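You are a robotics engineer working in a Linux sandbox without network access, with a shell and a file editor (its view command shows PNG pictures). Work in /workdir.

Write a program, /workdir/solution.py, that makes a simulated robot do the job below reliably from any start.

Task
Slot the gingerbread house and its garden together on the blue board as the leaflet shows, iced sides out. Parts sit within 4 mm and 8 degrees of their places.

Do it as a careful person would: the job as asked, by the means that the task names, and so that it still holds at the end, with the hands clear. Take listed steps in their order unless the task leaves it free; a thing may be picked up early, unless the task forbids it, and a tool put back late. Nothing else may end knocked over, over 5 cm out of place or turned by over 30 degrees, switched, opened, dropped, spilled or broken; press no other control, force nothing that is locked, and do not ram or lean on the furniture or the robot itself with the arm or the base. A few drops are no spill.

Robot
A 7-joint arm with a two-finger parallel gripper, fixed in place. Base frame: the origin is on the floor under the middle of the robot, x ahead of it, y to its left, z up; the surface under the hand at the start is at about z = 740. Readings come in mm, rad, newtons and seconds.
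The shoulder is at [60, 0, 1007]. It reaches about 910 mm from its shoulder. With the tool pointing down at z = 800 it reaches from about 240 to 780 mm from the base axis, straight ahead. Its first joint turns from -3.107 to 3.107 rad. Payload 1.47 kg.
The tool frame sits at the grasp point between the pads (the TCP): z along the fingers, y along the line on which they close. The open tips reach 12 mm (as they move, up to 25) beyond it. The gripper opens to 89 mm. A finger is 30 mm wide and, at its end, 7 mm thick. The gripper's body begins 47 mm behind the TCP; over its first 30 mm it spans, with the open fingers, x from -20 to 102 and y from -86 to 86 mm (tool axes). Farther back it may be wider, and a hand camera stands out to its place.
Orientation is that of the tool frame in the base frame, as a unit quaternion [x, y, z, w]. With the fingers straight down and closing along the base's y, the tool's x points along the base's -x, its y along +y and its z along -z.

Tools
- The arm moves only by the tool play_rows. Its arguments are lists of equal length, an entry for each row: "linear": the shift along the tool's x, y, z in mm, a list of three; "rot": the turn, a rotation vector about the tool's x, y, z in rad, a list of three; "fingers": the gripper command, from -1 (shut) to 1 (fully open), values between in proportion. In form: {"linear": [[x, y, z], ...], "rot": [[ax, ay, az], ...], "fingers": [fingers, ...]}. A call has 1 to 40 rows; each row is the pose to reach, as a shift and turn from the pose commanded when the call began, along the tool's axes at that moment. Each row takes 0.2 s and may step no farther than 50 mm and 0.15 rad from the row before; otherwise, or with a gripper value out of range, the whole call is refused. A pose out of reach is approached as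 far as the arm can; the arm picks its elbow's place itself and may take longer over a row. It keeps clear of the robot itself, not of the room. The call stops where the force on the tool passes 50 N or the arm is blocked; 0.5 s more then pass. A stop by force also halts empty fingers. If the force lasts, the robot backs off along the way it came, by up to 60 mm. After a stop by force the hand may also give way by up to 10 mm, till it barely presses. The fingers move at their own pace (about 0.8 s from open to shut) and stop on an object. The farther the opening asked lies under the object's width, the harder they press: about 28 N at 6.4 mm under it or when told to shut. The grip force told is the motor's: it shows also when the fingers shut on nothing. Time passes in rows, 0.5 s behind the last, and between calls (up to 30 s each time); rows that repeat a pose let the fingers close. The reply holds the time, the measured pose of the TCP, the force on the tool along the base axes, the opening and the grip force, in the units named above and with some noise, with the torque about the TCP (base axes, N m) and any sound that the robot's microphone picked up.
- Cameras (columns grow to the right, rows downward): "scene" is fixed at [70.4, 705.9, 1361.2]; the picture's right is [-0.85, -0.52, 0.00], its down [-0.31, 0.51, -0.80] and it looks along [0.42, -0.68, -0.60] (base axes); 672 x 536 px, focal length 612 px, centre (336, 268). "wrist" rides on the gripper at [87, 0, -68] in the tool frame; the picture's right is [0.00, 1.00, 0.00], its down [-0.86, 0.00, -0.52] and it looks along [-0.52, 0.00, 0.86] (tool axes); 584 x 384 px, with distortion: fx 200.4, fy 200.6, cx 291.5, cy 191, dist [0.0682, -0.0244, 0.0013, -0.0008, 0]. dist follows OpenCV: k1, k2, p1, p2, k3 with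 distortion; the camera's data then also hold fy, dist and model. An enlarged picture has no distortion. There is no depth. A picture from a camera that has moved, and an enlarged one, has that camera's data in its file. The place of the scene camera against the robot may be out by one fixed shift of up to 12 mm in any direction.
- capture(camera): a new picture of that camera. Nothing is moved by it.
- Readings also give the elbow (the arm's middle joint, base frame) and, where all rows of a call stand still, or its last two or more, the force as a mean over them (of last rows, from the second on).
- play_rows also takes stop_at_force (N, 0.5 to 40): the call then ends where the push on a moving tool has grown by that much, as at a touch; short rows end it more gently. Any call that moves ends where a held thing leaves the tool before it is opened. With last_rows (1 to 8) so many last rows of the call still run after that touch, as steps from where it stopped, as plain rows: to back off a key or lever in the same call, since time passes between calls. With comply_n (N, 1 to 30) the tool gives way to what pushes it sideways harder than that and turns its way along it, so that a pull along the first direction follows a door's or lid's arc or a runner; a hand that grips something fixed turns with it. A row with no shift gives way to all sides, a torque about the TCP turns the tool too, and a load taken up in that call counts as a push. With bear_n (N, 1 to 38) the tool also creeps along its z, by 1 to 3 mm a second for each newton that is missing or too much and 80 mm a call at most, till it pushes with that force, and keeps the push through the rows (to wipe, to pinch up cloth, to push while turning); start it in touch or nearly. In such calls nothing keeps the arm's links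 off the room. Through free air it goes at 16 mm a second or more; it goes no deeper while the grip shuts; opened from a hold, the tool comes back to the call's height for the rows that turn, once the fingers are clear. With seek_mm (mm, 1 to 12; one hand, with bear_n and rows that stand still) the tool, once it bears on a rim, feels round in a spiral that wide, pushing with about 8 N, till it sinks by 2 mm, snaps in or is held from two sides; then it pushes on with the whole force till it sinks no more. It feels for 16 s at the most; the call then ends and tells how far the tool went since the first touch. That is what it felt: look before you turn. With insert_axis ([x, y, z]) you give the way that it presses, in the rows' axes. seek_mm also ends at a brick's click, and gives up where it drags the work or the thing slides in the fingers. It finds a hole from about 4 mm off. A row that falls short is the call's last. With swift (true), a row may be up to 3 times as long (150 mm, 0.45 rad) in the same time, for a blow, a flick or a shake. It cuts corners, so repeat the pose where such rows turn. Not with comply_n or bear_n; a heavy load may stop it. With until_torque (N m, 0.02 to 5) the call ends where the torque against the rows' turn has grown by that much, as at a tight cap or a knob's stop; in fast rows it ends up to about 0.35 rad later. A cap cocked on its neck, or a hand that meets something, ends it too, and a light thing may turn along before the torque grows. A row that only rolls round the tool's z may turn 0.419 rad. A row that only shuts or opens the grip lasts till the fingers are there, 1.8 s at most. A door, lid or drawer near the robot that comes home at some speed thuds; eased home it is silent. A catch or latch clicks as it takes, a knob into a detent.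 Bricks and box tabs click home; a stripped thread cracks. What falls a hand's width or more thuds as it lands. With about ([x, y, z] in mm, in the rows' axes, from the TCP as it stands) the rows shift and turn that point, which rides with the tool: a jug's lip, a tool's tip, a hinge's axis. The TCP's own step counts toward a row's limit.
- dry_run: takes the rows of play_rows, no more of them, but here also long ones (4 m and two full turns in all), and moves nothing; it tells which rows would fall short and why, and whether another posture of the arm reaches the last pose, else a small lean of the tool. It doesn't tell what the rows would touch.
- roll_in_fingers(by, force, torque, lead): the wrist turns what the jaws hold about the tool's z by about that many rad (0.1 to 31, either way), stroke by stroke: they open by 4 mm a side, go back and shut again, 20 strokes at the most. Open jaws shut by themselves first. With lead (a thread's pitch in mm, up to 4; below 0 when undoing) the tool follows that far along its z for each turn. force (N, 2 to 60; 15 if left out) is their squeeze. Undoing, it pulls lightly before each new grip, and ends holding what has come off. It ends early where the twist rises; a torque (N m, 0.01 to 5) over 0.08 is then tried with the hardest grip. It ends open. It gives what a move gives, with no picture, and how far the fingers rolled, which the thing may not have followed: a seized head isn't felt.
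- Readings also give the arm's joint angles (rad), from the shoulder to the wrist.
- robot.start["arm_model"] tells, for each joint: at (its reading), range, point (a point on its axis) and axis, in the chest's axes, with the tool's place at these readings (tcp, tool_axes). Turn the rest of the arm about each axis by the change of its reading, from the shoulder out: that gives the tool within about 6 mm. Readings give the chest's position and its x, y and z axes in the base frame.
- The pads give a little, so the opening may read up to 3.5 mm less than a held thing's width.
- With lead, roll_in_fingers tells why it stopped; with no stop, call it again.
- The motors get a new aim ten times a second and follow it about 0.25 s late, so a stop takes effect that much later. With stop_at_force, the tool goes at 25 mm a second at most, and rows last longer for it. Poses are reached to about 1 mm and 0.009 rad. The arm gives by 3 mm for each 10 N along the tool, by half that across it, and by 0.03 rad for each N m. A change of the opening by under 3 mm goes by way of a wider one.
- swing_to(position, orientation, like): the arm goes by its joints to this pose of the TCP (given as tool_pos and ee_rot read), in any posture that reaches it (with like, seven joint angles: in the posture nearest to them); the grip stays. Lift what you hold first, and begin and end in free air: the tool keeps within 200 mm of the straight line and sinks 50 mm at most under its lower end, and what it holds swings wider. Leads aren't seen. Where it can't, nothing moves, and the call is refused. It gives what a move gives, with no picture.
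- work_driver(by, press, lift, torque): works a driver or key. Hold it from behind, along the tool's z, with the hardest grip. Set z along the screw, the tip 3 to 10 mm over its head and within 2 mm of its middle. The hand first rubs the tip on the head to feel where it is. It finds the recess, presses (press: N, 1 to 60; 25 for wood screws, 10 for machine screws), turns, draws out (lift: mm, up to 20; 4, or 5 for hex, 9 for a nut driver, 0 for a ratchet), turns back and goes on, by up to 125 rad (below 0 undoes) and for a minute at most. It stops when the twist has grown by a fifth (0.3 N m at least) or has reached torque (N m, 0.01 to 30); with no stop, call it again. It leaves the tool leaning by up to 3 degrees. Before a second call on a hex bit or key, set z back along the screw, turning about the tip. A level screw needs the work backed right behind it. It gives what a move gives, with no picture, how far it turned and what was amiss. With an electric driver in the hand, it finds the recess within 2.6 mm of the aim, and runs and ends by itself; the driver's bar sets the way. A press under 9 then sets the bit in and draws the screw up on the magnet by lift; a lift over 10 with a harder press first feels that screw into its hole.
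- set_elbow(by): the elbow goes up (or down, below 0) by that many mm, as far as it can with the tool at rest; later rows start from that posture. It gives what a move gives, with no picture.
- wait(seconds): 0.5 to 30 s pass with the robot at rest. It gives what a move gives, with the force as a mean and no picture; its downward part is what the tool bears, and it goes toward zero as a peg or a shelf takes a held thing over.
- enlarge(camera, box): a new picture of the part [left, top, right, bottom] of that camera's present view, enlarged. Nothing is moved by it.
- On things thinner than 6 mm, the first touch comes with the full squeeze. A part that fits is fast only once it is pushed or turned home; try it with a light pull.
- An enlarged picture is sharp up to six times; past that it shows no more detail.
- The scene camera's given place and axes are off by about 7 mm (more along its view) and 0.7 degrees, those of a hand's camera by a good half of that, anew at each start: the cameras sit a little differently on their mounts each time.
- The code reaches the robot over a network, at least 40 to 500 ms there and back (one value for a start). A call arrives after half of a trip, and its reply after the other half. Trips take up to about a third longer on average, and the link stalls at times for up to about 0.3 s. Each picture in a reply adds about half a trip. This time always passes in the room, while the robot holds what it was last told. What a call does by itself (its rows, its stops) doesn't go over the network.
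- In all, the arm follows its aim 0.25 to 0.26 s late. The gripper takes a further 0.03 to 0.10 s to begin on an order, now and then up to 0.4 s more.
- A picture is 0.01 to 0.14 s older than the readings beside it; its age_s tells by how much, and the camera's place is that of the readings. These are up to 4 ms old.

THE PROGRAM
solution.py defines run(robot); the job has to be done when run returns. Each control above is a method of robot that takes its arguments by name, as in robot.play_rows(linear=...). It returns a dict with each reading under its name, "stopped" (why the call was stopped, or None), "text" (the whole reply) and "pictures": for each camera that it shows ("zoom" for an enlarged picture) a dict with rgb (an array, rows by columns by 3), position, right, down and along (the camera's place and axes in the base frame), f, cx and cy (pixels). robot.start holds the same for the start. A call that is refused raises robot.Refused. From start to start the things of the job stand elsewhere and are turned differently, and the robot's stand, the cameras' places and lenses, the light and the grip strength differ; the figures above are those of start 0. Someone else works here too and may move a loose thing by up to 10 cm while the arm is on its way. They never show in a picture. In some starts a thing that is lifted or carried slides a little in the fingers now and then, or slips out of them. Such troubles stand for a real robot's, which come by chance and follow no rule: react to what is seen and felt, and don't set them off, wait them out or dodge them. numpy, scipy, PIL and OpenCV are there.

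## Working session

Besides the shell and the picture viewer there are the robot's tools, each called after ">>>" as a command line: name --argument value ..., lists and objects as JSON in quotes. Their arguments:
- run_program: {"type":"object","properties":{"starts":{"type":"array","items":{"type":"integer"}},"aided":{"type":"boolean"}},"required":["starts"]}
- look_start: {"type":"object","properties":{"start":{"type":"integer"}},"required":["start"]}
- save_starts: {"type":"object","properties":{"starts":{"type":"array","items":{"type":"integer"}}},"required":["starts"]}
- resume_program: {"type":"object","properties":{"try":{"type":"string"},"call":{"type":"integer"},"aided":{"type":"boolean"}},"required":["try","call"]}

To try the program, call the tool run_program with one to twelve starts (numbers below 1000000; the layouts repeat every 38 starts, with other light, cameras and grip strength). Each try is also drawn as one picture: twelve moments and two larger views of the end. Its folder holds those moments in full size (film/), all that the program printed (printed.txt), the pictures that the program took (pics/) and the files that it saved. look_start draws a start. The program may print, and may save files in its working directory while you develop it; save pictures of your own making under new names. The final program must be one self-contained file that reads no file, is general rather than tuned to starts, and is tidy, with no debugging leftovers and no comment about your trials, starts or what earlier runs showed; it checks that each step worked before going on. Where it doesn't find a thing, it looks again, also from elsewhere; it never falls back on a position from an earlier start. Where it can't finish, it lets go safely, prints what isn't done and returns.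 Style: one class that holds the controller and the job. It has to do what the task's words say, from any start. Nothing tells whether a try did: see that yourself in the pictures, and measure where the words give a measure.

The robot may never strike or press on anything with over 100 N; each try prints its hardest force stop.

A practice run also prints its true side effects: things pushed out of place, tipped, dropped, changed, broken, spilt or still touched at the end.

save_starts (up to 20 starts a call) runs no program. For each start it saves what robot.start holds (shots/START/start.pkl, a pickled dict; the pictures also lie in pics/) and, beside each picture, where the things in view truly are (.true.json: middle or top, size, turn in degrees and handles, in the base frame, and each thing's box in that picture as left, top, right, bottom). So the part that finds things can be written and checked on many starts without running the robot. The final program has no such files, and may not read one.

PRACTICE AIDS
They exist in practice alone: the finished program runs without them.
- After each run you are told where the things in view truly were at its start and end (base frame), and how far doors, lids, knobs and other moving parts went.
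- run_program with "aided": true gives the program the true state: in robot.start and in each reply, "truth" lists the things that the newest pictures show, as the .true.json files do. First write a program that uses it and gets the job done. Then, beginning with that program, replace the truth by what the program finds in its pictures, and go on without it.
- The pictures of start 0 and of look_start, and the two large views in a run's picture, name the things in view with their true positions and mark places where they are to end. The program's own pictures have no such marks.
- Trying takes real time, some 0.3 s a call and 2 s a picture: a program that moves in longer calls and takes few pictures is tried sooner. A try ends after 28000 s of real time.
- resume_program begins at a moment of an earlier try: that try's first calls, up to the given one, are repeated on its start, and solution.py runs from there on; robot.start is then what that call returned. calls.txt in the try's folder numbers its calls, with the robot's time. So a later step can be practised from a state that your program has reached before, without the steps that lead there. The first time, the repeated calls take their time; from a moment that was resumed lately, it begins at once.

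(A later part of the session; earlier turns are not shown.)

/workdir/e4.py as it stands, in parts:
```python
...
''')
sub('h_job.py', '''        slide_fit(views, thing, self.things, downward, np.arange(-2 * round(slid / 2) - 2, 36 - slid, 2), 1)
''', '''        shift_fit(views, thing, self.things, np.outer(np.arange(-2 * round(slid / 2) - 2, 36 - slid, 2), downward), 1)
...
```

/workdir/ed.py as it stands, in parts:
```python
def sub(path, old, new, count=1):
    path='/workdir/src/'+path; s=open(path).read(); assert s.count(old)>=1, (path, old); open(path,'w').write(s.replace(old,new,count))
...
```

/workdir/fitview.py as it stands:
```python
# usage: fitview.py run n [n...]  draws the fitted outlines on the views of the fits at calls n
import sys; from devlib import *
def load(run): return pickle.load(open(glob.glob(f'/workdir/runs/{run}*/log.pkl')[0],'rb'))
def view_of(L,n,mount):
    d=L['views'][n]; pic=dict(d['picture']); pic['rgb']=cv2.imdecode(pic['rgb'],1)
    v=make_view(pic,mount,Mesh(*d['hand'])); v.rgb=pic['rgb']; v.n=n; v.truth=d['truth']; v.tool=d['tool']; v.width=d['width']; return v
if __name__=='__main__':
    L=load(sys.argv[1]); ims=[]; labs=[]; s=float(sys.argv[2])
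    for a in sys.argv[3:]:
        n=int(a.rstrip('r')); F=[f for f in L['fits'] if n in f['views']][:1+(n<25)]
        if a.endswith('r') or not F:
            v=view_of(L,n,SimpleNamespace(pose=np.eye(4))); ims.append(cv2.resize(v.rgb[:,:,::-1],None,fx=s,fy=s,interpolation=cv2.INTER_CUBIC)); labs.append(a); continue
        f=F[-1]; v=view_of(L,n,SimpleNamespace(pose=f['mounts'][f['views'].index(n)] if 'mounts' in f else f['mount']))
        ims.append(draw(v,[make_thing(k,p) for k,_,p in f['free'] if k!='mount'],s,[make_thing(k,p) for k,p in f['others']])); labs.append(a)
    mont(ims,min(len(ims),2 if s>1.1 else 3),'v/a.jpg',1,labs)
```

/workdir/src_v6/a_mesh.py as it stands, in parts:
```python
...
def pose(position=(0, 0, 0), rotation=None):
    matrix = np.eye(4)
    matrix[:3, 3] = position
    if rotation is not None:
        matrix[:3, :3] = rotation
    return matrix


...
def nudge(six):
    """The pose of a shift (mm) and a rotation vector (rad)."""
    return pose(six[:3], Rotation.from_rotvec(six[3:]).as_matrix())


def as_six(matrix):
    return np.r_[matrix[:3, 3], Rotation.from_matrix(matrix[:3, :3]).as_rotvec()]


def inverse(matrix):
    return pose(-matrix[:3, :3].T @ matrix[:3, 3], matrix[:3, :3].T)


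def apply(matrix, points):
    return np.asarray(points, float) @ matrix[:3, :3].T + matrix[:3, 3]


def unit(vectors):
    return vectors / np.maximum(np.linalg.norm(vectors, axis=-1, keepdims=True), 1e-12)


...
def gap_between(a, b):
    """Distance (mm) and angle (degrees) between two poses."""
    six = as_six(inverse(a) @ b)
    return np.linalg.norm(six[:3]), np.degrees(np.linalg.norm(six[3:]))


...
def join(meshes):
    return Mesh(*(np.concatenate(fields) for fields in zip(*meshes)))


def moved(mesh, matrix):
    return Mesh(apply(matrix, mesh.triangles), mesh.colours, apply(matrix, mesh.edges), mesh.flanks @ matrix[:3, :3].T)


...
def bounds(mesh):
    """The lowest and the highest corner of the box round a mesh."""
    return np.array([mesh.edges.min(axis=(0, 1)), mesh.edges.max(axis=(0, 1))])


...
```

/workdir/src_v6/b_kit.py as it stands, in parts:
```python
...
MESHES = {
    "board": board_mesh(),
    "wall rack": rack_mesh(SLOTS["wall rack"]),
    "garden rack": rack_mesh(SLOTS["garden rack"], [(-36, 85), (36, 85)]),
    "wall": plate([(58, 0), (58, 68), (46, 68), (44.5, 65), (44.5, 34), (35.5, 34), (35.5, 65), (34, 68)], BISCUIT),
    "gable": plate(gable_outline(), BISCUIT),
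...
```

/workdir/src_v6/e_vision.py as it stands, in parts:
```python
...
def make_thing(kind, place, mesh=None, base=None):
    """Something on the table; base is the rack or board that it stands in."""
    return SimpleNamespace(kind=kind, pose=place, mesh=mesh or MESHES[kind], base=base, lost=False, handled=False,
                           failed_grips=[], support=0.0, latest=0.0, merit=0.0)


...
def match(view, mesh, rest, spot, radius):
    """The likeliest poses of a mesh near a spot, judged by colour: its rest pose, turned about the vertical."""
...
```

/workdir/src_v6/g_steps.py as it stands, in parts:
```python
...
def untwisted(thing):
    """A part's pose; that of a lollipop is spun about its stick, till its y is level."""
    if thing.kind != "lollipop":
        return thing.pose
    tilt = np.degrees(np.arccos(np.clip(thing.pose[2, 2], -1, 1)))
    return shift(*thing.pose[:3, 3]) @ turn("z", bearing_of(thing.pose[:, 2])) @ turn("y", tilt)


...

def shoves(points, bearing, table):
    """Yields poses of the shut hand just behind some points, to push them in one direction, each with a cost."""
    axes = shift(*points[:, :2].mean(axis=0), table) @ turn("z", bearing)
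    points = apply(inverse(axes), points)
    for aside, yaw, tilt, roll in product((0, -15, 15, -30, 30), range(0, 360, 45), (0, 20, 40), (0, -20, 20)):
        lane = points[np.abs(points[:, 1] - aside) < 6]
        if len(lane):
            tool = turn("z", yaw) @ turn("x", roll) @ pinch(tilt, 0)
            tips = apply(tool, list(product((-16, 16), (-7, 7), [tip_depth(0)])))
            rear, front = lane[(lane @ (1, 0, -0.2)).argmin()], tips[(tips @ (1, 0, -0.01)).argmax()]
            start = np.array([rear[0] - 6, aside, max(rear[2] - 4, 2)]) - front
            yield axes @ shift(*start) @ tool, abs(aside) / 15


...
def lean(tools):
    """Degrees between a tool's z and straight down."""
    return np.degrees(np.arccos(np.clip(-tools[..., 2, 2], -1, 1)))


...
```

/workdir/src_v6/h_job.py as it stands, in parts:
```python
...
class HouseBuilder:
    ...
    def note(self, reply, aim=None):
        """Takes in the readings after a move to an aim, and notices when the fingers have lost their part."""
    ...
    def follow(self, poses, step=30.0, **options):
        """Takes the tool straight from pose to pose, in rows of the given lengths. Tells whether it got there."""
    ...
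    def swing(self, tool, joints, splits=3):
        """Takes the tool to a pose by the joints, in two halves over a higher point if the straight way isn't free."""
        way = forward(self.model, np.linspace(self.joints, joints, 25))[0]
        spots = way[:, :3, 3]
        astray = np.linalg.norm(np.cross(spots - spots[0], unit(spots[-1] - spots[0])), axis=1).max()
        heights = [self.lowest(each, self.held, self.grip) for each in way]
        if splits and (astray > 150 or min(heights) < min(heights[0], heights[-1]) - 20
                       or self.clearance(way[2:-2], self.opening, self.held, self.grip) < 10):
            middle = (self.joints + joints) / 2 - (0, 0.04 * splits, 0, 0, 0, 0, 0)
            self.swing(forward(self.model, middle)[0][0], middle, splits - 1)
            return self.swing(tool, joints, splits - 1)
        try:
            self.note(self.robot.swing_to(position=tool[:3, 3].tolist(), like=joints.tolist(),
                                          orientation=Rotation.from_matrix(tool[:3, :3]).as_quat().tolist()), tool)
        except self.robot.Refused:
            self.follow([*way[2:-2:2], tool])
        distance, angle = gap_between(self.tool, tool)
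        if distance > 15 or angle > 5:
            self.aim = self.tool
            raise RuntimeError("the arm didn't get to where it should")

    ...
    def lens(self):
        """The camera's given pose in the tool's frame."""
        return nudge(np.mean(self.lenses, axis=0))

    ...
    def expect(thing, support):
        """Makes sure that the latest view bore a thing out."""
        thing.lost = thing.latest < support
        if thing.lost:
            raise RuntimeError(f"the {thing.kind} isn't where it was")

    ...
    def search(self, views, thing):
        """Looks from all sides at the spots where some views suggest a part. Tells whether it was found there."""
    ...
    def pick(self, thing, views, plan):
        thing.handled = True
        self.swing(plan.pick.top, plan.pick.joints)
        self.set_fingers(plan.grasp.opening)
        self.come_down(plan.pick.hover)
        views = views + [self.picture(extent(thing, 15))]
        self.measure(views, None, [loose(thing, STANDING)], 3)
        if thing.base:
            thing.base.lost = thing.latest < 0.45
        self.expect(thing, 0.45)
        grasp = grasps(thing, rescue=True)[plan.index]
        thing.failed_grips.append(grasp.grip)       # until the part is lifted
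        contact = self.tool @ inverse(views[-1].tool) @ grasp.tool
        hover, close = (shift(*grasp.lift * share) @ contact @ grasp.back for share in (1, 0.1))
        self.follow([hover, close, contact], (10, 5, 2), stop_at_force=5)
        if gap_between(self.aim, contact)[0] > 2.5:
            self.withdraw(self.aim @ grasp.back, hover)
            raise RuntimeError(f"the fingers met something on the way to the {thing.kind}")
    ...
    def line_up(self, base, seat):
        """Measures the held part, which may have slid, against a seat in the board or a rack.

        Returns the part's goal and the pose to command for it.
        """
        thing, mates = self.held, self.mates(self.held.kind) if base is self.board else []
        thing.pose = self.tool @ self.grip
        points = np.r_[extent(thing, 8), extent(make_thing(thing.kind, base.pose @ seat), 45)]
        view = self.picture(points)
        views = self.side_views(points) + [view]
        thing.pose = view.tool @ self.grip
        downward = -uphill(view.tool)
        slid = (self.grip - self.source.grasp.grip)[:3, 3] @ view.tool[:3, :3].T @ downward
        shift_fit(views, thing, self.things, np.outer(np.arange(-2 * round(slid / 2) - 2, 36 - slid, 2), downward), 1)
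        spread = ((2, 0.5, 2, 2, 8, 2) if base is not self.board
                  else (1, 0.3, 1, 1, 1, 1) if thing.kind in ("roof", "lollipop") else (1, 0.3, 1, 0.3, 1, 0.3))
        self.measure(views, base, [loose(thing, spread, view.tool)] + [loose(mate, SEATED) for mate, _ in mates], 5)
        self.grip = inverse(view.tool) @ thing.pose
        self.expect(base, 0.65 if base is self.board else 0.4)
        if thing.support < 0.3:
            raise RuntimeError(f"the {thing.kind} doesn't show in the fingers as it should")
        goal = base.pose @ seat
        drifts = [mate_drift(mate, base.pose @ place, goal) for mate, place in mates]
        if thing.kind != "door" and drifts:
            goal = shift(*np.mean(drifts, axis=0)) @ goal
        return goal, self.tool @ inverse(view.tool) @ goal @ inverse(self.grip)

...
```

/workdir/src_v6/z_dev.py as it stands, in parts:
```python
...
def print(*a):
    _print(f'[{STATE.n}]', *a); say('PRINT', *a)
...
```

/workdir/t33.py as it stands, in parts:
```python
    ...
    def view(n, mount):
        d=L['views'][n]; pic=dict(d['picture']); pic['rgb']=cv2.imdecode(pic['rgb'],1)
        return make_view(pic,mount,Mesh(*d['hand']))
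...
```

```bash
cd /workdir && cat > t40.py <<'E'
# collect the line-ups of held lollipops: grip at the pick, truth in the tool frame
from fitview import *
import re
exec(open('src/g_steps.py').read())
cases=[]
for f in sorted(glob.glob('runs/03[0-9]*/trace.txt')+glob.glob('runs/04*/trace.txt')):
    run=f.split('/')[1]
    try: L=load(run)
    except Exception: continue
    C={c['n']:c for c in L['calls']}; kind=None; cur=None
    for l in open(f):
        m=re.match(r'\[ *(\d+) +\d+s\]\s*(.*)',l)
        if not m: continue
        n,s=int(m[1]),m[2]
        if s.startswith('pick '): kind=s[5:].strip(); cur=None
        if kind!='lollipop': continue
        if s.startswith('fit lollipop moved') and cur is None:
            F=[x for x in L['fits'] if x['n']==n][-1]; cur=dict(run=run,pose=F['free'][0][2],vtool=None,ups=[],n=n)
        elif cur is not None and s.startswith('follow {} ') and 'grip' not in cur:
            r=C[n]['reply']; T=pose(r['tool_pos'],Rotation.from_quat(r['ee_rot']).as_matrix())
            cur['tool']=T; cur['grip']=inverse(T)@untwisted(make_thing('lollipop',cur['pose'])); cases.append(cur)
        elif cur is not None and 'grip' in cur and s.startswith('fit lollipop moved'):
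            F=[x for x in L['fits'] if x['n']==n and x['free'][0][0]=='board']
            if F and len(F[0]['views'])<=2:
                F=F[0]; cur['ups'].append(dict(F=F,views={k:L['views'][k] for k in F['views']}))
        elif s.startswith('let_go') or s.startswith('put_back'): kind=None
cases=[c for c in cases if c['ups']]
pickle.dump(cases,open('lolli.pkl','wb')); print(len(cases))
mid=bounds(MESHES['lollipop']).mean(axis=0)
for c in cases:
    row=[]
    for u in c['ups'][:2]:
        F=u['F']; d=u['views'][F['views'][-1]]; T=d['tool']
        tr=[np.array(x['centre'],float) for x in d['truth'] if 'lolli' in x['name']]
        p=apply(T@c['grip'],mid); tr=min(tr,key=lambda x:np.linalg.norm(x-p))
        R=(T@c['grip'])[:3,:3]; fin=[b for k,_,b in F['free'] if k=='lollipop'][0]
        row.append(f"true-grip0 {(tr-p)@R} true-fit {(tr-apply(fin,mid))@R}")
    print(c['run'],c['n'],'lean %.0f'%lean(c['tool']),' | '.join(row))
E
python t40.py | sed -E 's/ +/ /g' | cut -c1-175
```

```text
105
030_start20 420 lean 32 true-grip0 [-0.01 0.16 0.29] true-fit [-2. 0.38 -0.16] | true-grip0 [0.39 0.36 0.37] true-fit [-1.7 0.44 0.05]
030_start20 450 lean 40 true-grip0 [-0.3 -0.68 0.03] true-fit [-1.91 -0.2 -0.54] | true-grip0 [ 0.16 -0.39 0.57] true-fit [-2.37 0.45 -0.15]
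030_start22 555 lean 40 true-grip0 [-0.09 0.49 0.84] true-fit [-0.12 0.58 0.69] | true-grip0 [0.01 0.82 0.12] true-fit [-0.12 1.17 0.22]
030_start22 637 lean 40 true-grip0 [0.48 1.01 0.03] true-fit [ 0.64 0.57 -0.02] | true-grip0 [-0.4 0.82 0.33] true-fit [-1. 0.87 0.45]
030_start23 524 lean 40 true-grip0 [ 0.54 0.17 -0.58] true-fit [-0.96 -1.19 -0.98] | true-grip0 [-0.02 0.12 0.32] true-fit [-1.59 -1.12 -0.57]
030_start23 598 lean 40 true-grip0 [ 73.67 -18.93 -106.78] true-fit [-50.77 -20.12 -51.96]
030_start23 656 lean 40 true-grip0 [ 0.43 -0.03 0.52] true-fit [-0.44 0.03 -0.41] | true-grip0 [ 0.62 0.11 -0.05] true-fit [-0.4 -0.27 -0.99]
031_start25 642 lean 48 true-grip0 [0.39 0.53 0.1 ] true-fit [-1.37 1.24 -0.44] | true-grip0 [-0.01 0.62 0.76] true-fit [-0.84 0.52 0.32]
031_start25 673 lean 40 true-grip0 [160.61 -8.59 -42.15] true-fit [ 45.88 -17.52 33.8 ]
031_start25 719 lean 24 true-grip0 [-0.05 -0.74 0.53] true-fit [-0.43 -0.75 -0.2 ] | true-grip0 [ 0.84 -0.27 0.33] true-fit [ 0.34 -0.79 -0.48]
031_start26 449 lean 48 true-grip0 [ 0.79 0.45 -0.07] true-fit [-0.05 0.05 -0.28] | true-grip0 [0.62 0.99 0.53] true-fit [-1.01 0.61 0.18]
031_start26 479 lean 48 true-grip0 [ 98.21 -31.8 -104.35] true-fit [-20.03 -45.72 -37.38]
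031_start27 513 lean 40 true-grip0 [119.93 0.41 -57.12] true-fit [-0.34 -0.85 0.64] | true-grip0 [ 82.26 72.3 -91.2 ] true-fit [ 0.5 -1.25 -1.26]
031_start27 541 lean 40 true-grip0 [0.49 0.12 0.18] true-fit [-1.22 0.15 -0.72] | true-grip0 [ 0.99 -0.68 0.11] true-fit [-0.41 -0.19 -0.67]
031_start28 491 lean 32 true-grip0 [ 0.18 -0.04 0.5 ] true-fit [-1.23 -0.47 -0.02] | true-grip0 [ 0.25 0.62 -0.13] true-fit [-0.85 0.46 -0.38]
031_start28 521 lean 32 true-grip0 [110.03 -12.05 -80.21] true-fit [-30.12 -12.21 -67.87]
031_start28 605 lean 40 true-grip0 [ 1.04 -0.58 -0.26] true-fit [-0.36 1.07 -0.31] | true-grip0 [ 0.67 -0.8 0.04] true-fit [-0.83 0.43 -0.34]
032_start30 329 lean 24 true-grip0 [ 0.04 -0.44 0.69] true-fit [-1.9 0.08 0.43] | true-grip0 [0.24 0.24 0.42] true-fit [-2.22 0.34 0.4 ]
032_start31 332 lean 56 true-grip0 [ 0.1 -0.41 -0.07] true-fit [-0.66 -0.35 -0.67] | true-grip0 [ 0.01 -0.08 -0.09] true-fit [-0.11 0.12 -0.22]
032_start31 363 lean 24 true-grip0 [-0.25 -1.5 -0.77] true-fit [-0.36 -0.96 -0.63] | true-grip0 [-0. -1.06 -0.43] true-fit [-0.32 -0.87 -0.58]
032_start32 489 lean 24 true-grip0 [-0.74 1.14 0.31] true-fit [-0.51 -0.01 0.28] | true-grip0 [ 0.07 1.62 -0.04] true-fit [-0.12 0.11 -0.22]
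032_start33 342 lean 40 true-grip0 [ 0.13 -0.67 -0.42] true-fit [-1.98 0.25 -0.35] | true-grip0 [ 0.15 -1.03 -0.42] true-fit [-0.77 -0.05 -0.05]
032_start33 431 lean 40 true-grip0 [-0.01 0.84 0.01] true-fit [-1.77 0.64 0.32] | true-grip0 [ 0.23 0.4 -0.89] true-fit [-2.09 0.05 -0.49]
032_start34 481 lean 40 true-grip0 [0.41 0.96 1.15] true-fit [-0.79 -0.42 -0.41] | true-grip0 [0.53 0.31 1.54] true-fit [-0.95 -0.92 -0.31]
032_start34 697 lean 24 true-grip0 [0.66 0.99 1.04] true-fit [-2.01 0.98 -0.74] | true-grip0 [0.72 0.55 1.34] true-fit [-1.54 0.01 -0.63]
032_start35 332 lean 40 true-grip0 [-0.06 -1.35 0.89] true-fit [-0.95 -0.7 -0.2 ] | true-grip0 [ 1. -1.41 0.38] true-fit [-0.04 -0.02 -0.92]
032_start35 363 lean 40 true-grip0 [ 0.07 -1.43 -0.44] true-fit [-0.86 -0.3 -0.55] | true-grip0 [-0. -0.9 -0.84] true-fit [-0.5 -0.46 -0.77]
032_start36 374 lean 40 true-grip0 [0.35 0.54 0.37] true-fit [-0.48 0.5 -0.44] | true-grip0 [0.66 0.59 0.47] true-fit [-0.35 0.27 -0.47]
032_start36 405 lean 32 true-grip0 [-0.17 0.13 -0.65] true-fit [-0.27 0.31 -0.16] | true-grip0 [ 0.15 0.03 -0.98] true-fit [-0.07 0.17 -0.67]
032_start37 331 lean 40 true-grip0 [0.3 0.66 0. ] true-fit [-0.25 -0.42 0.09] | true-grip0 [ 1.04 0.29 -0.27] true-fit [ 0.1 -0.4 -0.79]
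033_start39 321 lean 40 true-grip0 [0.86 1.04 0.75] true-fit [0.59 0.22 0.06] | true-grip0 [0.25 1.24 0.1 ] true-fit [ 0.16 0.43 -0.31]
033_start39 378 lean 40 true-grip0 [-0.09 0.08 0.57] true-fit [ 0.55 -0.16 0.49] | true-grip0 [ 0.13 -0.86 0.25] true-fit [ 0.31 -1.09 -0.14]
033_start43 349 lean 40 true-grip0 [-0.1 1.59 0.57] true-fit [-0.29 -0.01 0.42] | true-grip0 [-0.46 1.53 -0.26] true-fit [-0.59 0.03 -0.34]
033_start43 380 lean 32 true-grip0 [-0.25 -0.53 0.39] true-fit [-0.95 -0.73 0. ] | true-grip0 [-0.11 -0.17 0.51] true-fit [-0.73 -0.25 0.09]
033_start46 385 lean 40 true-grip0 [ 0.35 -1.24 0.53] true-fit [-0.03 -0.41 -0.26] | true-grip0 [ 0.37 -1.14 0.63] true-fit [ 0.13 0.03 -0.14]
033_start46 442 lean 40 true-grip0 [-0.4 0.2 -0.42] true-fit [ 0.12 -0.37 -0.54] | true-grip0 [ 0.57 0.07 -0.26] true-fit [ 0.46 -0.45 -0.67]
033_start50 367 lean 40 true-grip0 [0.05 0.22 0.16] true-fit [-0.24 0.19 -0.42] | true-grip0 [-0.18 -0.23 0.41] true-fit [-0.6 0.04 -0.28]
033_start50 442 lean 32 true-grip0 [ 0.34 -0.05 0.91] true-fit [-0.55 -0.47 0.42] | true-grip0 [ 0.16 -0.49 0.22] true-fit [-0.9 -0.57 -0.32]
033_start54 410 lean 40 true-grip0 [ 0.18 0.96 -0.55] true-fit [-0.64 -0.17 -0.22] | true-grip0 [ 0.41 0.96 -0.45] true-fit [ 0.12 0.08 -0.37]
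033_start54 466 lean 40 true-grip0 [ 0.33 0.26 -0.16] true-fit [-0.68 -0.82 -0.03] | true-grip0 [ 0.52 0.93 -0.21] true-fit [-0.42 -0.04 0.01]
033_start67 344 lean 40 true-grip0 [ 0.67 -0.23 0.46] true-fit [ 0.01 0.35 -0.17] | true-grip0 [0.14 0.06 1.5 ] true-fit [-0.63 0.72 0.5 ]
033_start67 403 lean 40 true-grip0 [0.82 0.19 0.53] true-fit [-0.42 0.64 0.05] | true-grip0 [0.16 0.16 0.45] true-fit [-0.75 0.58 -0. ]
033_start68 325 lean 24 true-grip0 [ 0.57 -0.37 -0.5 ] true-fit [-0.18 -0.58 -0.3 ] | true-grip0 [ 0.23 -0.5 -0.82] true-fit [-0.07 -0.48 -0.3 ]
033_start68 394 lean 40 true-grip0 [ 0.2 -0.34 -0.38] true-fit [-0.43 -0.43 -0.58] | true-grip0 [-0.33 -0.04 -0.26] true-fit [-0.52 0.23 -0.51]
033_start70 348 lean 40 true-grip0 [-0.14 0.35 0.18] true-fit [-1.94 1.69 -0.5 ] | true-grip0 [-0.05 0.08 -0.54] true-fit [-2.14 1.76 -1.01]
033_start70 411 lean 24 true-grip0 [0.68 0.39 0.38] true-fit [-0.82 0.52 -0.58] | true-grip0 [0.45 0.26 0.7 ] true-fit [-0.56 0.14 -0.17]
033_start75 356 lean 40 true-grip0 [ 0.06 -0.43 -0.29] true-fit [-0.64 -0.23 -0.42] | true-grip0 [ 0.22 -0.17 -0.16] true-fit [-0.6 0.03 -0.39]
033_start75 391 lean 40 true-grip0 [0.25 0.09 1.16] true-fit [-0.73 -0.63 0.25] | true-grip0 [0.69 1.12 0.99] true-fit [0.16 0.16 0.14]
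034_start76 312 lean 40 true-grip0 [ 0.01 0.68 -0.04] true-fit [-1.09 -0.21 -0.7 ] | true-grip0 [0.24 0.48 0.15] true-fit [-1.4 0.07 -0.27]
034_start76 342 lean 40 true-grip0 [ 0.54 -0.09 -0.11] true-fit [-0.47 0.26 -0.79] | true-grip0 [0.06 0.3 0.69] true-fit [-1.47 0.06 -0.07]
034_start78 462 lean 40 true-grip0 [0.21 0.39 0.09] true-fit [-0.95 1.42 -0.58] | true-grip0 [ 0.29 -0.49 0.11] true-fit [-0.61 -0.33 -0.69]
034_start78 492 lean 24 true-grip0 [ 0.38 -0.04 0.39] true-fit [-0.36 -0.04 -0.18] | true-grip0 [-0.04 -0.65 0.01] true-fit [-1.31 -0.5 -0.88]
034_start79 314 lean 40 true-grip0 [-0.52 0.31 2.08] true-fit [-0.19 0.58 -0.33] | true-grip0 [-0.36 -0.61 2.34] true-fit [-0.48 -0.55 0.03]
034_start79 344 lean 40 true-grip0 [-0.1 -0.07 0.12] true-fit [-0.68 -0.74 0.01] | true-grip0 [-0.3 0.25 -0.24] true-fit [-0.98 -0.09 -0.37]
034_start80 313 lean 32 true-grip0 [ 0.22 -1.03 -0.14] true-fit [ 0.36 -1.14 -0.17] | true-grip0 [ 0.74 0.11 -0.54] true-fit [ 0.82 -0.09 -0.37]
034_start80 343 lean 24 true-grip0 [0.96 0.62 0.77] true-fit [ 0.3 -0.54 -0.3 ] | true-grip0 [1.58 0.44 0.81] true-fit [ 0.42 -0.57 -0.13]
034_start82 324 lean 48 true-grip0 [-0.19 -0.07 0.26] true-fit [-0.68 -0.04 -0.67] | true-grip0 [ 0.16 0.79 -0.4 ] true-fit [ 0.11 0.87 -0.76]
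034_start82 355 lean 24 true-grip0 [-0.03 0.41 0.05] true-fit [-0.88 0.3 -0.88] | true-grip0 [0.48 0.36 0.39] true-fit [-0.07 0.54 -0.33]
034_start83 341 lean 40 true-grip0 [0.75 0.21 0.36] true-fit [-0.13 0.25 -0.08] | true-grip0 [0.32 0.52 0.63] true-fit [-0.47 0.79 0.18]
034_start83 372 lean 32 true-grip0 [-0.03 0.12 0.23] true-fit [-0.22 0.66 -0.11] | true-grip0 [-0.25 -0.61 0.83] true-fit [-1.16 -0.42 0.47]
034_start85 485 lean 40 true-grip0 [ 0.32 -0.29 0.97] true-fit [-0.63 0.6 0.37] | true-grip0 [-0.9 -0.25 1.45] true-fit [-0.73 1.09 0.3 ]
034_start85 515 lean 40 true-grip0 [-0.22 -0.69 0.8 ] true-fit [-1.09 0.51 0.7 ] | true-grip0 [-0.24 -0.89 -0.1 ] true-fit [-1.03 -0.05 -0.05]
034_start86 319 lean 40 true-grip0 [ 1.06 -1.69 0.49] true-fit [-1.41 -1.25 0.22] | true-grip0 [ 1.09 -1.72 0.08] true-fit [-0.7 -0.67 0.18]
034_start86 351 lean 48 true-grip0 [0.41 0.1 0.05] true-fit [-1.22 -0.11 -0.39] | true-grip0 [ 0.38 -0.13 -0.21] true-fit [-0.45 -0.26 -0.61]
034_start87 469 lean 40 true-grip0 [-0.52 -0.14 -0.02] true-fit [-1.24 -1.03 0.19] | true-grip0 [-0.3 -0.07 -0.32] true-fit [-1.34 -0.1 0.04]
034_start87 510 lean 48 true-grip0 [-0.6 0.07 2.03] true-fit [-0.42 -0.94 0.27] | true-grip0 [-0.92 0.45 1.94] true-fit [-1.42 -0.42 0.39]
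034_start89 311 lean 40 true-grip0 [0.46 0.81 0.55] true-fit [0.34 0.03 0.09] | true-grip0 [0.7 0.97 0.09] true-fit [ 0.21 0.1 -0.3 ]
034_start89 369 lean 40 true-grip0 [0.05 1.06 0.2 ] true-fit [-0.21 -0.83 -0.23] | true-grip0 [ 0.49 1.02 -0.05] true-fit [ 0.02 -0.57 -0.59]
035_start77 515 lean 40 true-grip0 [ 0.69 -0.67 0.03] true-fit [ 0.08 -0.83 -0.32] | true-grip0 [ 0.63 -0.59 -0.65] true-fit [-0.31 -0.54 -1.06]
035_start77 572 lean 40 true-grip0 [0.95 1.72 0.53] true-fit [-1.91 0.38 -0.82] | true-grip0 [1.52 0.98 0.18] true-fit [ 0.27 -0.56 -0.93]
035_start81 699 lean 40 true-grip0 [-0.28 0.75 -0.96] true-fit [ 0.19 0.26 -0.31] | true-grip0 [ 0.4 1.05 -1.28] true-fit [ 0.73 0.31 -0.5 ]
035_start81 770 lean 32 true-grip0 [ 0.65 -0.51 -0.85] true-fit [ 1.41 -0.56 -0.48] | true-grip0 [ 0.11 -0.14 -0.81] true-fit [ 0.4 0.09 -0.6 ]
035_start84 536 lean 40 true-grip0 [-0.37 0.05 0.11] true-fit [-0.16 -0.14 0.36] | true-grip0 [ 0.03 0.29 -0.8 ] true-fit [ 0.34 0.04 -0.35]
035_start84 590 lean 24 true-grip0 [ 0.59 -0.39 0.74] true-fit [-0.04 -0.11 -0.2 ] | true-grip0 [ 0.18 -0.52 0.76] true-fit [0.4 0.03 0.38]
038_start34 319 lean 40 true-grip0 [ 0.54 -0.03 0.64] true-fit [-0.18 -0.28 -0.89] | true-grip0 [ 0.04 -0.09 0.84] true-fit [-1.25 -0.7 -0.64]
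038_start34 375 lean 40 true-grip0 [ 0.66 -1.07 -0.7 ] true-fit [-0.18 -0.43 -0.85] | true-grip0 [ 0.1 -1.39 -0.82] true-fit [-0.99 -0.61 -0.93]
038_start81 908 lean 40 true-grip0 [ 0.33 0.73 -0.12] true-fit [ 1.27 -0.21 -0.25] | true-grip0 [ 0.34 -0.04 -0.63] true-fit [ 1.13 -0.48 -0.56]
038_start81 940 lean 32 true-grip0 [1.65 0.27 1.2 ] true-fit [ 0.88 -0.64 -0.18] | true-grip0 [ 0.76 -0.07 0.92] true-fit [ 0.1 -0.9 -0.32]
038_start81 995 lean 24 true-grip0 [ 1.01 0.23 -0.41] true-fit [-0.04 0.14 -0.31] | true-grip0 [ 0.81 0.09 -0.79] true-fit [ 0.13 0.18 -0.59]
038_start85 320 lean 40 true-grip0 [-0.01 -1.12 0.34] true-fit [-1.12 -0.07 0.24] | true-grip0 [-0.09 -0.86 0.5 ] true-fit [-0.95 0.9 0.51]
038_start85 350 lean 40 true-grip0 [0.12 0.16 0.75] true-fit [-0.58 0.84 0.5 ] | true-grip0 [-0.27 0.27 0.72] true-fit [-1.09 0.51 0.49]
038_start88 442 lean 40 true-grip0 [ 0.49 0.54 -0.07] true-fit [ 0.74 -1.01 0.26] | true-grip0 [-0.04 0.57 -0.44] true-fit [-0.18 -0.4 -0.17]
038_start88 511 lean 40 true-grip0 [-0.22 0.27 0.01] true-fit [ 0.65 -0.56 0.51] | true-grip0 [ 0.09 0.16 -0.24] true-fit [ 0.42 -0.9 0.07]
038_start90 316 lean 32 true-grip0 [ 0.66 -0.36 0.86] true-fit [-1.67 -0.15 -0.55] | true-grip0 [0.77 0.13 0.93] true-fit [-2.89 0.06 -0.62]
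038_start90 346 lean 40 true-grip0 [0.4 0.91 0.22] true-fit [-2.34 1.07 -0.09] | true-grip0 [ 0.53 1.15 -0.27] true-fit [-3.03 0.12 -0.28]
038_start91 324 lean 32 true-grip0 [0.53 0.63 0.09] true-fit [-1.21 -0.08 -0.55] | true-grip0 [ 0.23 -0.47 0.56] true-fit [-1.76 -0.94 -0.21]
038_start91 358 lean 32 true-grip0 [ 0.71 -0.74 0.18] true-fit [ 0.18 0.59 -0.31] | true-grip0 [-0.07 -0.84 0.02] true-fit [-1.56 -0.12 -0.6 ]
038_start91 400 lean 24 true-grip0 [1.31 0.83 0.13] true-fit [0.63 0.59 0.46] | true-grip0 [ 1.28 0.29 -0.26] true-fit [0.39 0.18 0.23]
039_start81 366 lean 40 true-grip0 [-0.5 0.18 1.91] true-fit [ 0.77 -0.1 -0.55] | true-grip0 [ 0.03 -0.2 2.65] true-fit [ 0.64 -0.44 0.47]
039_start81 398 lean 32 true-grip0 [ 0.47 -0.02 0.83] true-fit [ 0.23 -0.06 0.06] | true-grip0 [ 0.68 -0.32 1.04] true-fit [-0.07 -0.44 0.14]
039_start92 346 lean 40 true-grip0 [0.84 0.15 0.15] true-fit [ 0.48 0.27 -0.57] | true-grip0 [ 0.53 -0.51 0.8 ] true-fit [ 0.14 -0.62 -0.08]
039_start92 403 lean 40 true-grip0 [ 0.35 -0.47 0.48] true-fit [ 0.19 -0.3 -0.58] | true-grip0 [ 0.94 -0.15 0.49] true-fit [-0.01 0.04 -0.43]
039_start93 421 lean 40 true-grip0 [-1.11 -0.57 -0.72] true-fit [-2.28 1.24 -0.66] | true-grip0 [-1.15 0.21 0.02] true-fit [-2.53 0.35 0.07]
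039_start93 452 lean 40 true-grip0 [-0.47 -0.85 -0.55] true-fit [-2.04 -0.54 -0.39] | true-grip0 [ 0.21 0.12 -0.11] true-fit [-1.53 0.74 -0.32]
039_start94 350 lean 40 true-grip0 [ 0.45 0.4 -0.43] true-fit [ 0.81 -0.07 -0.69] | true-grip0 [ 1.02 0.75 -0.63] true-fit [ 1.11 0.3 -0.4 ]
039_start94 382 lean 40 true-grip0 [ 0.78 -0.52 0.02] true-fit [ 0.47 -0.38 -0.59] | true-grip0 [0.9 0.03 0.22] true-fit [ 0.72 -0.08 -0.32]
039_start95 486 lean 48 true-grip0 [-0.06 -0.68 -0.77] true-fit [-2.2 -0.43 -0.2 ] | true-grip0 [ 0.08 -0.01 -0.65] true-fit [-2.39 0.34 -0.25]
039_start95 571 lean 48 true-grip0 [ 0.37 0.94 -0.72] true-fit [-1.49 0.46 -0.35] | true-grip0 [ 0.25 0.25 -0.47] true-fit [-2.08 0.28 -0.22]
039_start95 604 lean 32 true-grip0 [-1.7 -1.08 0.9 ] true-fit [-0.47 0.03 0.49] | true-grip0 [-1.2 -1.53 1.26] true-fit [-0.01 -0.52 0.83]
039_start96 317 lean 32 true-grip0 [-0.76 0.3 -0.04] true-fit [-0.68 0.69 0.26] | true-grip0 [-0.54 0.03 0.23] true-fit [-0.26 0.48 0.16]
039_start96 347 lean 40 true-grip0 [0.38 0.36 0.68] true-fit [-0.09 0.71 -0.2 ] | true-grip0 [-0.02 0.24 1.18] true-fit [-0.46 0.32 0.49]
039_start97 317 lean 32 true-grip0 [1.18 0.57 0.14] true-fit [ 0.65 0.63 -0.67] | true-grip0 [ 0.75 -0.02 0.45] true-fit [-0.21 0.38 -0.24]
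039_start97 349 lean 40 true-grip0 [-0.11 -0.53 0.01] true-fit [-0.08 0.94 -0.54] | true-grip0 [-0.08 -0.89 0.03] true-fit [-0.29 0.64 -0.38]
039_start98 329 lean 24 true-grip0 [ 0.78 0.09 -0.39] true-fit [-0.03 0.88 -0.31] | true-grip0 [ 0.5 0.13 -0.33] true-fit [-0.59 0.89 0.14]
039_start98 385 lean 40 true-grip0 [ 0.68 -0.65 0.07] true-fit [-0.29 0.01 -0.47] | true-grip0 [ 0.09 -0.73 -0.08] true-fit [-0.99 0.28 -0.63]
```

```bash
cd /workdir && python fitview.py 039_start95 1.3 466r 466 486r 486; grep -h -B1 "!! pick RuntimeError(\"the .* isn't where" runs/03[3-9]*/trace.txt | grep "fit " | sed -E 's/ +/ /g' | cut -c1-140; echo; python - <<'E'
import re,glob,collections,numpy as np
S=collections.defaultdict(list)
for f in sorted(glob.glob('/workdir/runs/03[3-9]*/trace.txt')):
    L=open(f).read().split('\n')
    for i,l in enumerate(L):
        if re.search(r'\]\s+pick ',l):
            for m in L[i+1:i+4]:
                k=re.search(r'fit (.*) moved.*sup ([\d.]+)/([\d.]+)',m)
                if k: S[k[1]].append(float(k[3])); break
for k,v in S.items(): print(k,len(v),np.sort(v)[:9])
E
```

```text
[225 420s] fit roof moved [-0.01 0.01 -0.05] [0.03 0.12 0.01] sup 0.63/0.07 truth-fit [-71.6 -0.4 -0. ]
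[322 606s] fit lollipop moved [ 0.04 -0. -0.11] [ 0.17 -0.08 -1.39] sup 0.74/0.40 truth-fit [-0.8 0.4 0.5]
[185 353s] fit gable moved [-0.06 -0.08 0.06] [-0.02 0.21 0.22] sup 0.62/0.27 truth-fit [ 2.1 0.7 -0.2]
[466 966s] fit lollipop moved [-0.03 0.17 -0.09] [-0.22 0. 1.45] sup 0.70/0.35 truth-fit [ 0.5 0.2 -0.1]

wall 80 [0.57 0.57 0.6  0.61 0.61 0.62 0.63 0.64 0.64]
gable 87 [0.27 0.71 0.75 0.77 0.78 0.79 0.79 0.79 0.8 ]
door 36 [0.84 0.96 0.96 0.96 0.97 0.97 0.97 0.97 0.97]
ridge 36 [0.58 0.6  0.61 0.62 0.66 0.66 0.66 0.67 0.67]
roof 91 [0.07 0.63 0.8  0.85 0.86 0.87 0.89 0.89 0.89]
short tree 36 [0.63 0.68 0.7  0.7  0.71 0.71 0.72 0.74 0.76]
tall tree 38 [0.52 0.57 0.58 0.6  0.61 0.64 0.65 0.66 0.67]
lollipop 103 [0.35 0.4  0.61 0.62 0.67 0.68 0.69 0.69 0.7 ]
fence 36 [0.67 0.77 0.78 0.82 0.84 0.84 0.85 0.86 0.87]
```

View /workdir/v/a.jpg

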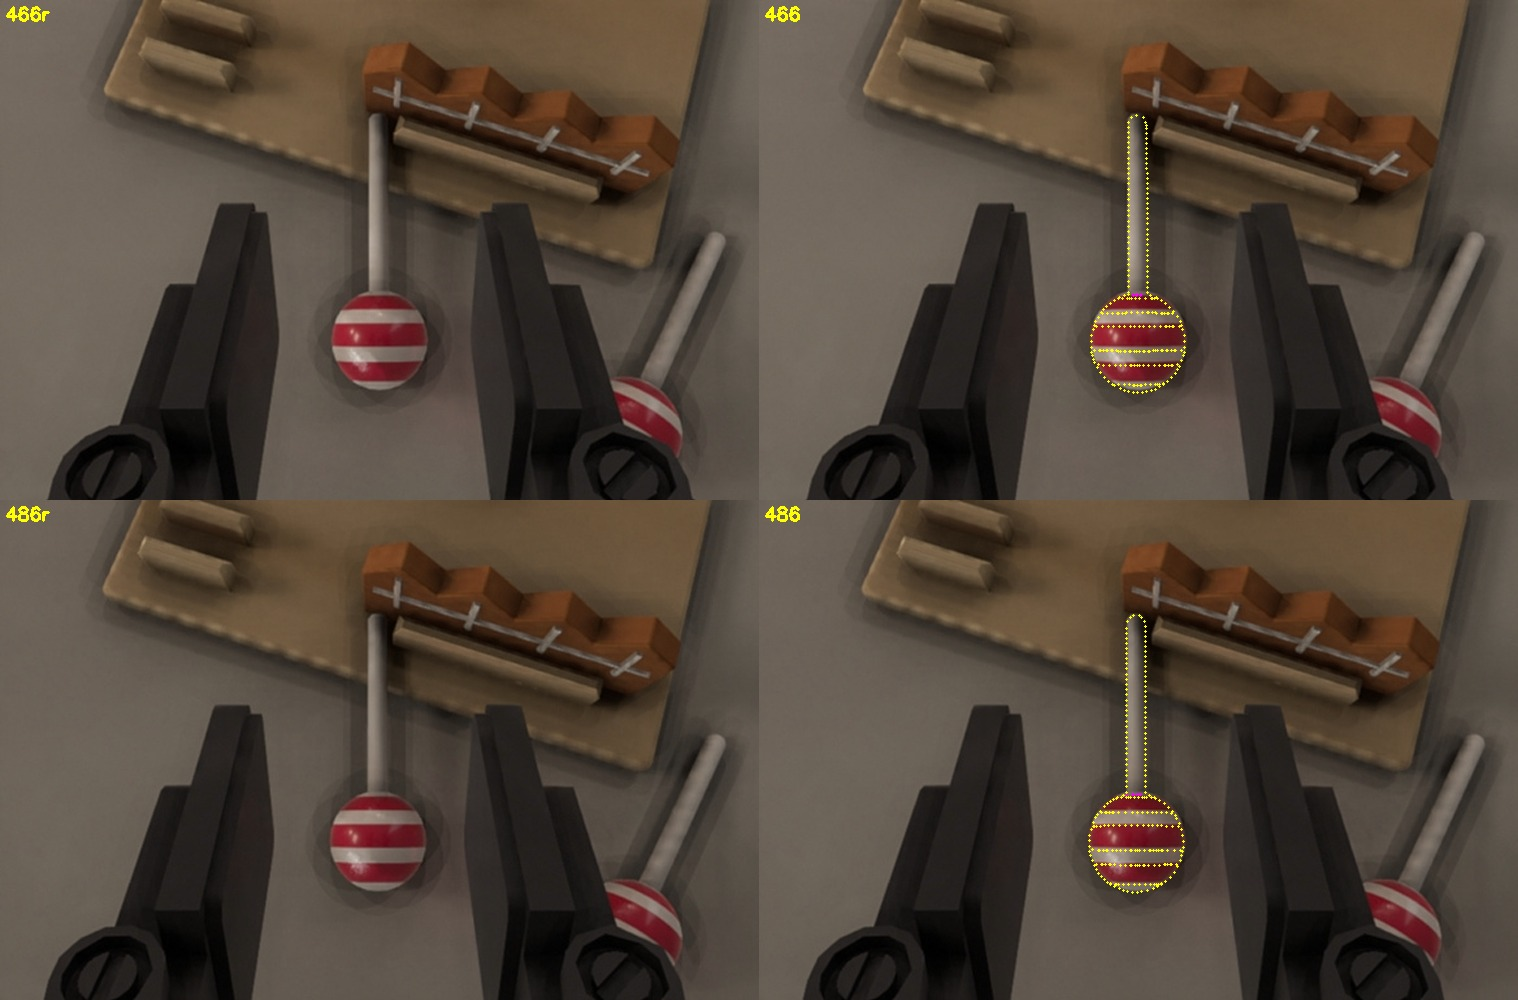

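```bash
cd /workdir && cat > e5.py <<'E'
from ed import *
sub('h_job.py','''            self.follow([*way[2:-2:2], tool])
        distance, angle''','''            self.follow([*way[2:-2:2], tool])
        if gap_between(self.tool, tool)[0] > 15:    # the arm may not have settled yet
            self.note(self.robot.wait(seconds=0.5), self.aim)
        distance, angle''')
sub('h_job.py','''            thing.base.lost = thing.latest < 0.45
        self.expect(thing, 0.45)''','''            thing.base.lost = thing.latest < 0.45
        self.expect(thing, 0.45 if thing.base else 0.25)''')
sub('h_job.py','''        self.grip = inverse(view.tool) @ thing.pose
        self.expect(base''','''        self.grip = inverse(view.tool) @ thing.pose
        if thing.kind == "lollipop":
            self.grip = as_far_as_taken(self.grip, self.source.grasp.grip, self.lens())
        self.expect(base''')
sub('g_steps.py','''def shoves(points''','''def as_far_as_taken(grip, taken, lens):
    """A held lollipop's measured pose, but with its stick as far from the camera as when it was taken."""
    side = unit(np.cross(taken[:3, 2], (taken - lens)[:3, 3]))
    axes = pose(taken[:3, 3], np.c_[np.cross(side, taken[:3, 2]), side, taken[:3, 2]])
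    change = as_six(inverse(axes) @ grip @ inverse(taken) @ axes)
    return axes @ nudge(change * (0, 1, 1, 1, 0, 0)) @ inverse(axes) @ taken


def shoves(points''')
E
python e5.py && cat src/a_mesh.py | sed -n 1,80p; python - <<'E'
from fitview import *
exec(open('src/g_steps.py').read())
cases=pickle.load(open('lolli.pkl','rb')); mid=bounds(MESHES['lollipop']).mean(axis=0); A=[];B=[]
for c in cases:
    u=c['ups'][min(1,len(c['ups'])-1)]; F=u['F']; d=u['views'][F['views'][-1]]; T=d['tool']
    fin=[b for k,_,b in F['free'] if k=='lollipop'][0]
    new=T@as_far_as_taken(inverse(T)@fin,c['grip'],CAM)
    tr=min((np.array(x['centre'],float) for x in d['truth'] if 'lolli' in x['name']),key=lambda x:np.linalg.norm(x-fin[:3,3]))
    a,b=(np.linalg.norm((tr-apply(p,mid))[:2]) for p in (fin,new))
    if a<10 and b<10: A.append(a);B.append(b)
print(len(A),np.percentile(A,(50,75,90,97,100)),np.percentile(B,(50,75,90,97,100)))
E
```

```text
from collections import namedtuple
from contextlib import contextmanager
from functools import lru_cache
from itertools import combinations, product
from types import SimpleNamespace

import cv2
import numpy as np
from scipy.ndimage import binary_erosion, gaussian_filter, gaussian_filter1d, maximum_filter
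from scipy.spatial import cKDTree
from scipy.spatial.transform import Rotation


# ---------------------------------------------------------------- poses (4 x 4 matrices, mm)

def pose(position=(0, 0, 0), rotation=None):
    matrix = np.eye(4)
    matrix[:3, 3] = position
    if rotation is not None:
        matrix[:3, :3] = rotation
    return matrix


def shift(x=0.0, y=0.0, z=0.0):
    return pose((x, y, z))


def turn(axis, degrees):
    return pose(rotation=Rotation.from_euler(axis, degrees, degrees=True).as_matrix())


def nudge(six):
    """The pose of a shift (mm) and a rotation vector (rad)."""
    return pose(six[:3], Rotation.from_rotvec(six[3:]).as_matrix())


def as_six(matrix):
    return np.r_[matrix[:3, 3], Rotation.from_matrix(matrix[:3, :3]).as_rotvec()]


def inverse(matrix):
    return pose(-matrix[:3, :3].T @ matrix[:3, 3], matrix[:3, :3].T)


def apply(matrix, points):
    return np.asarray(points, float) @ matrix[:3, :3].T + matrix[:3, 3]


def unit(vectors):
    return vectors / np.maximum(np.linalg.norm(vectors, axis=-1, keepdims=True), 1e-12)


def bearing_of(vector):
    """The direction of a vector on the level, in degrees from the base's x."""
    return np.degrees(np.arctan2(vector[1], vector[0]))


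def slanted(spot, bearing, slope):
    """A direction that leans from the vertical; at the bearing 0 it leans from the robot toward a spot."""
    return apply(turn("z", bearing_of(spot) + bearing), (slope, 0, 1))


def gap_between(a, b):
    """Distance (mm) and angle (degrees) between two poses."""
    six = as_six(inverse(a) @ b)
    return np.linalg.norm(six[:3]), np.degrees(np.linalg.norm(six[3:]))


# ---------------------------------------------------------------- solids

TABLE, BLUE, WHITE, WOOD, BISCUIT, GREEN, RED, BLACK = range(8)

# triangles with their colours; edges with the normals of the two faces that meet there
Mesh = namedtuple("Mesh", "triangles colours edges flanks")


def triangulate(ring):
    """Cuts a flat polygon into triangles by clipping its ears."""
    normal = np.cross(ring, np.roll(ring, -1, axis=0)).sum(axis=0)
    left, triangles = list(range(len(ring))), []
100 [0.85 1.25 1.96 2.56 3.03] [0.67 0.9  1.14 1.43 1.78]
```

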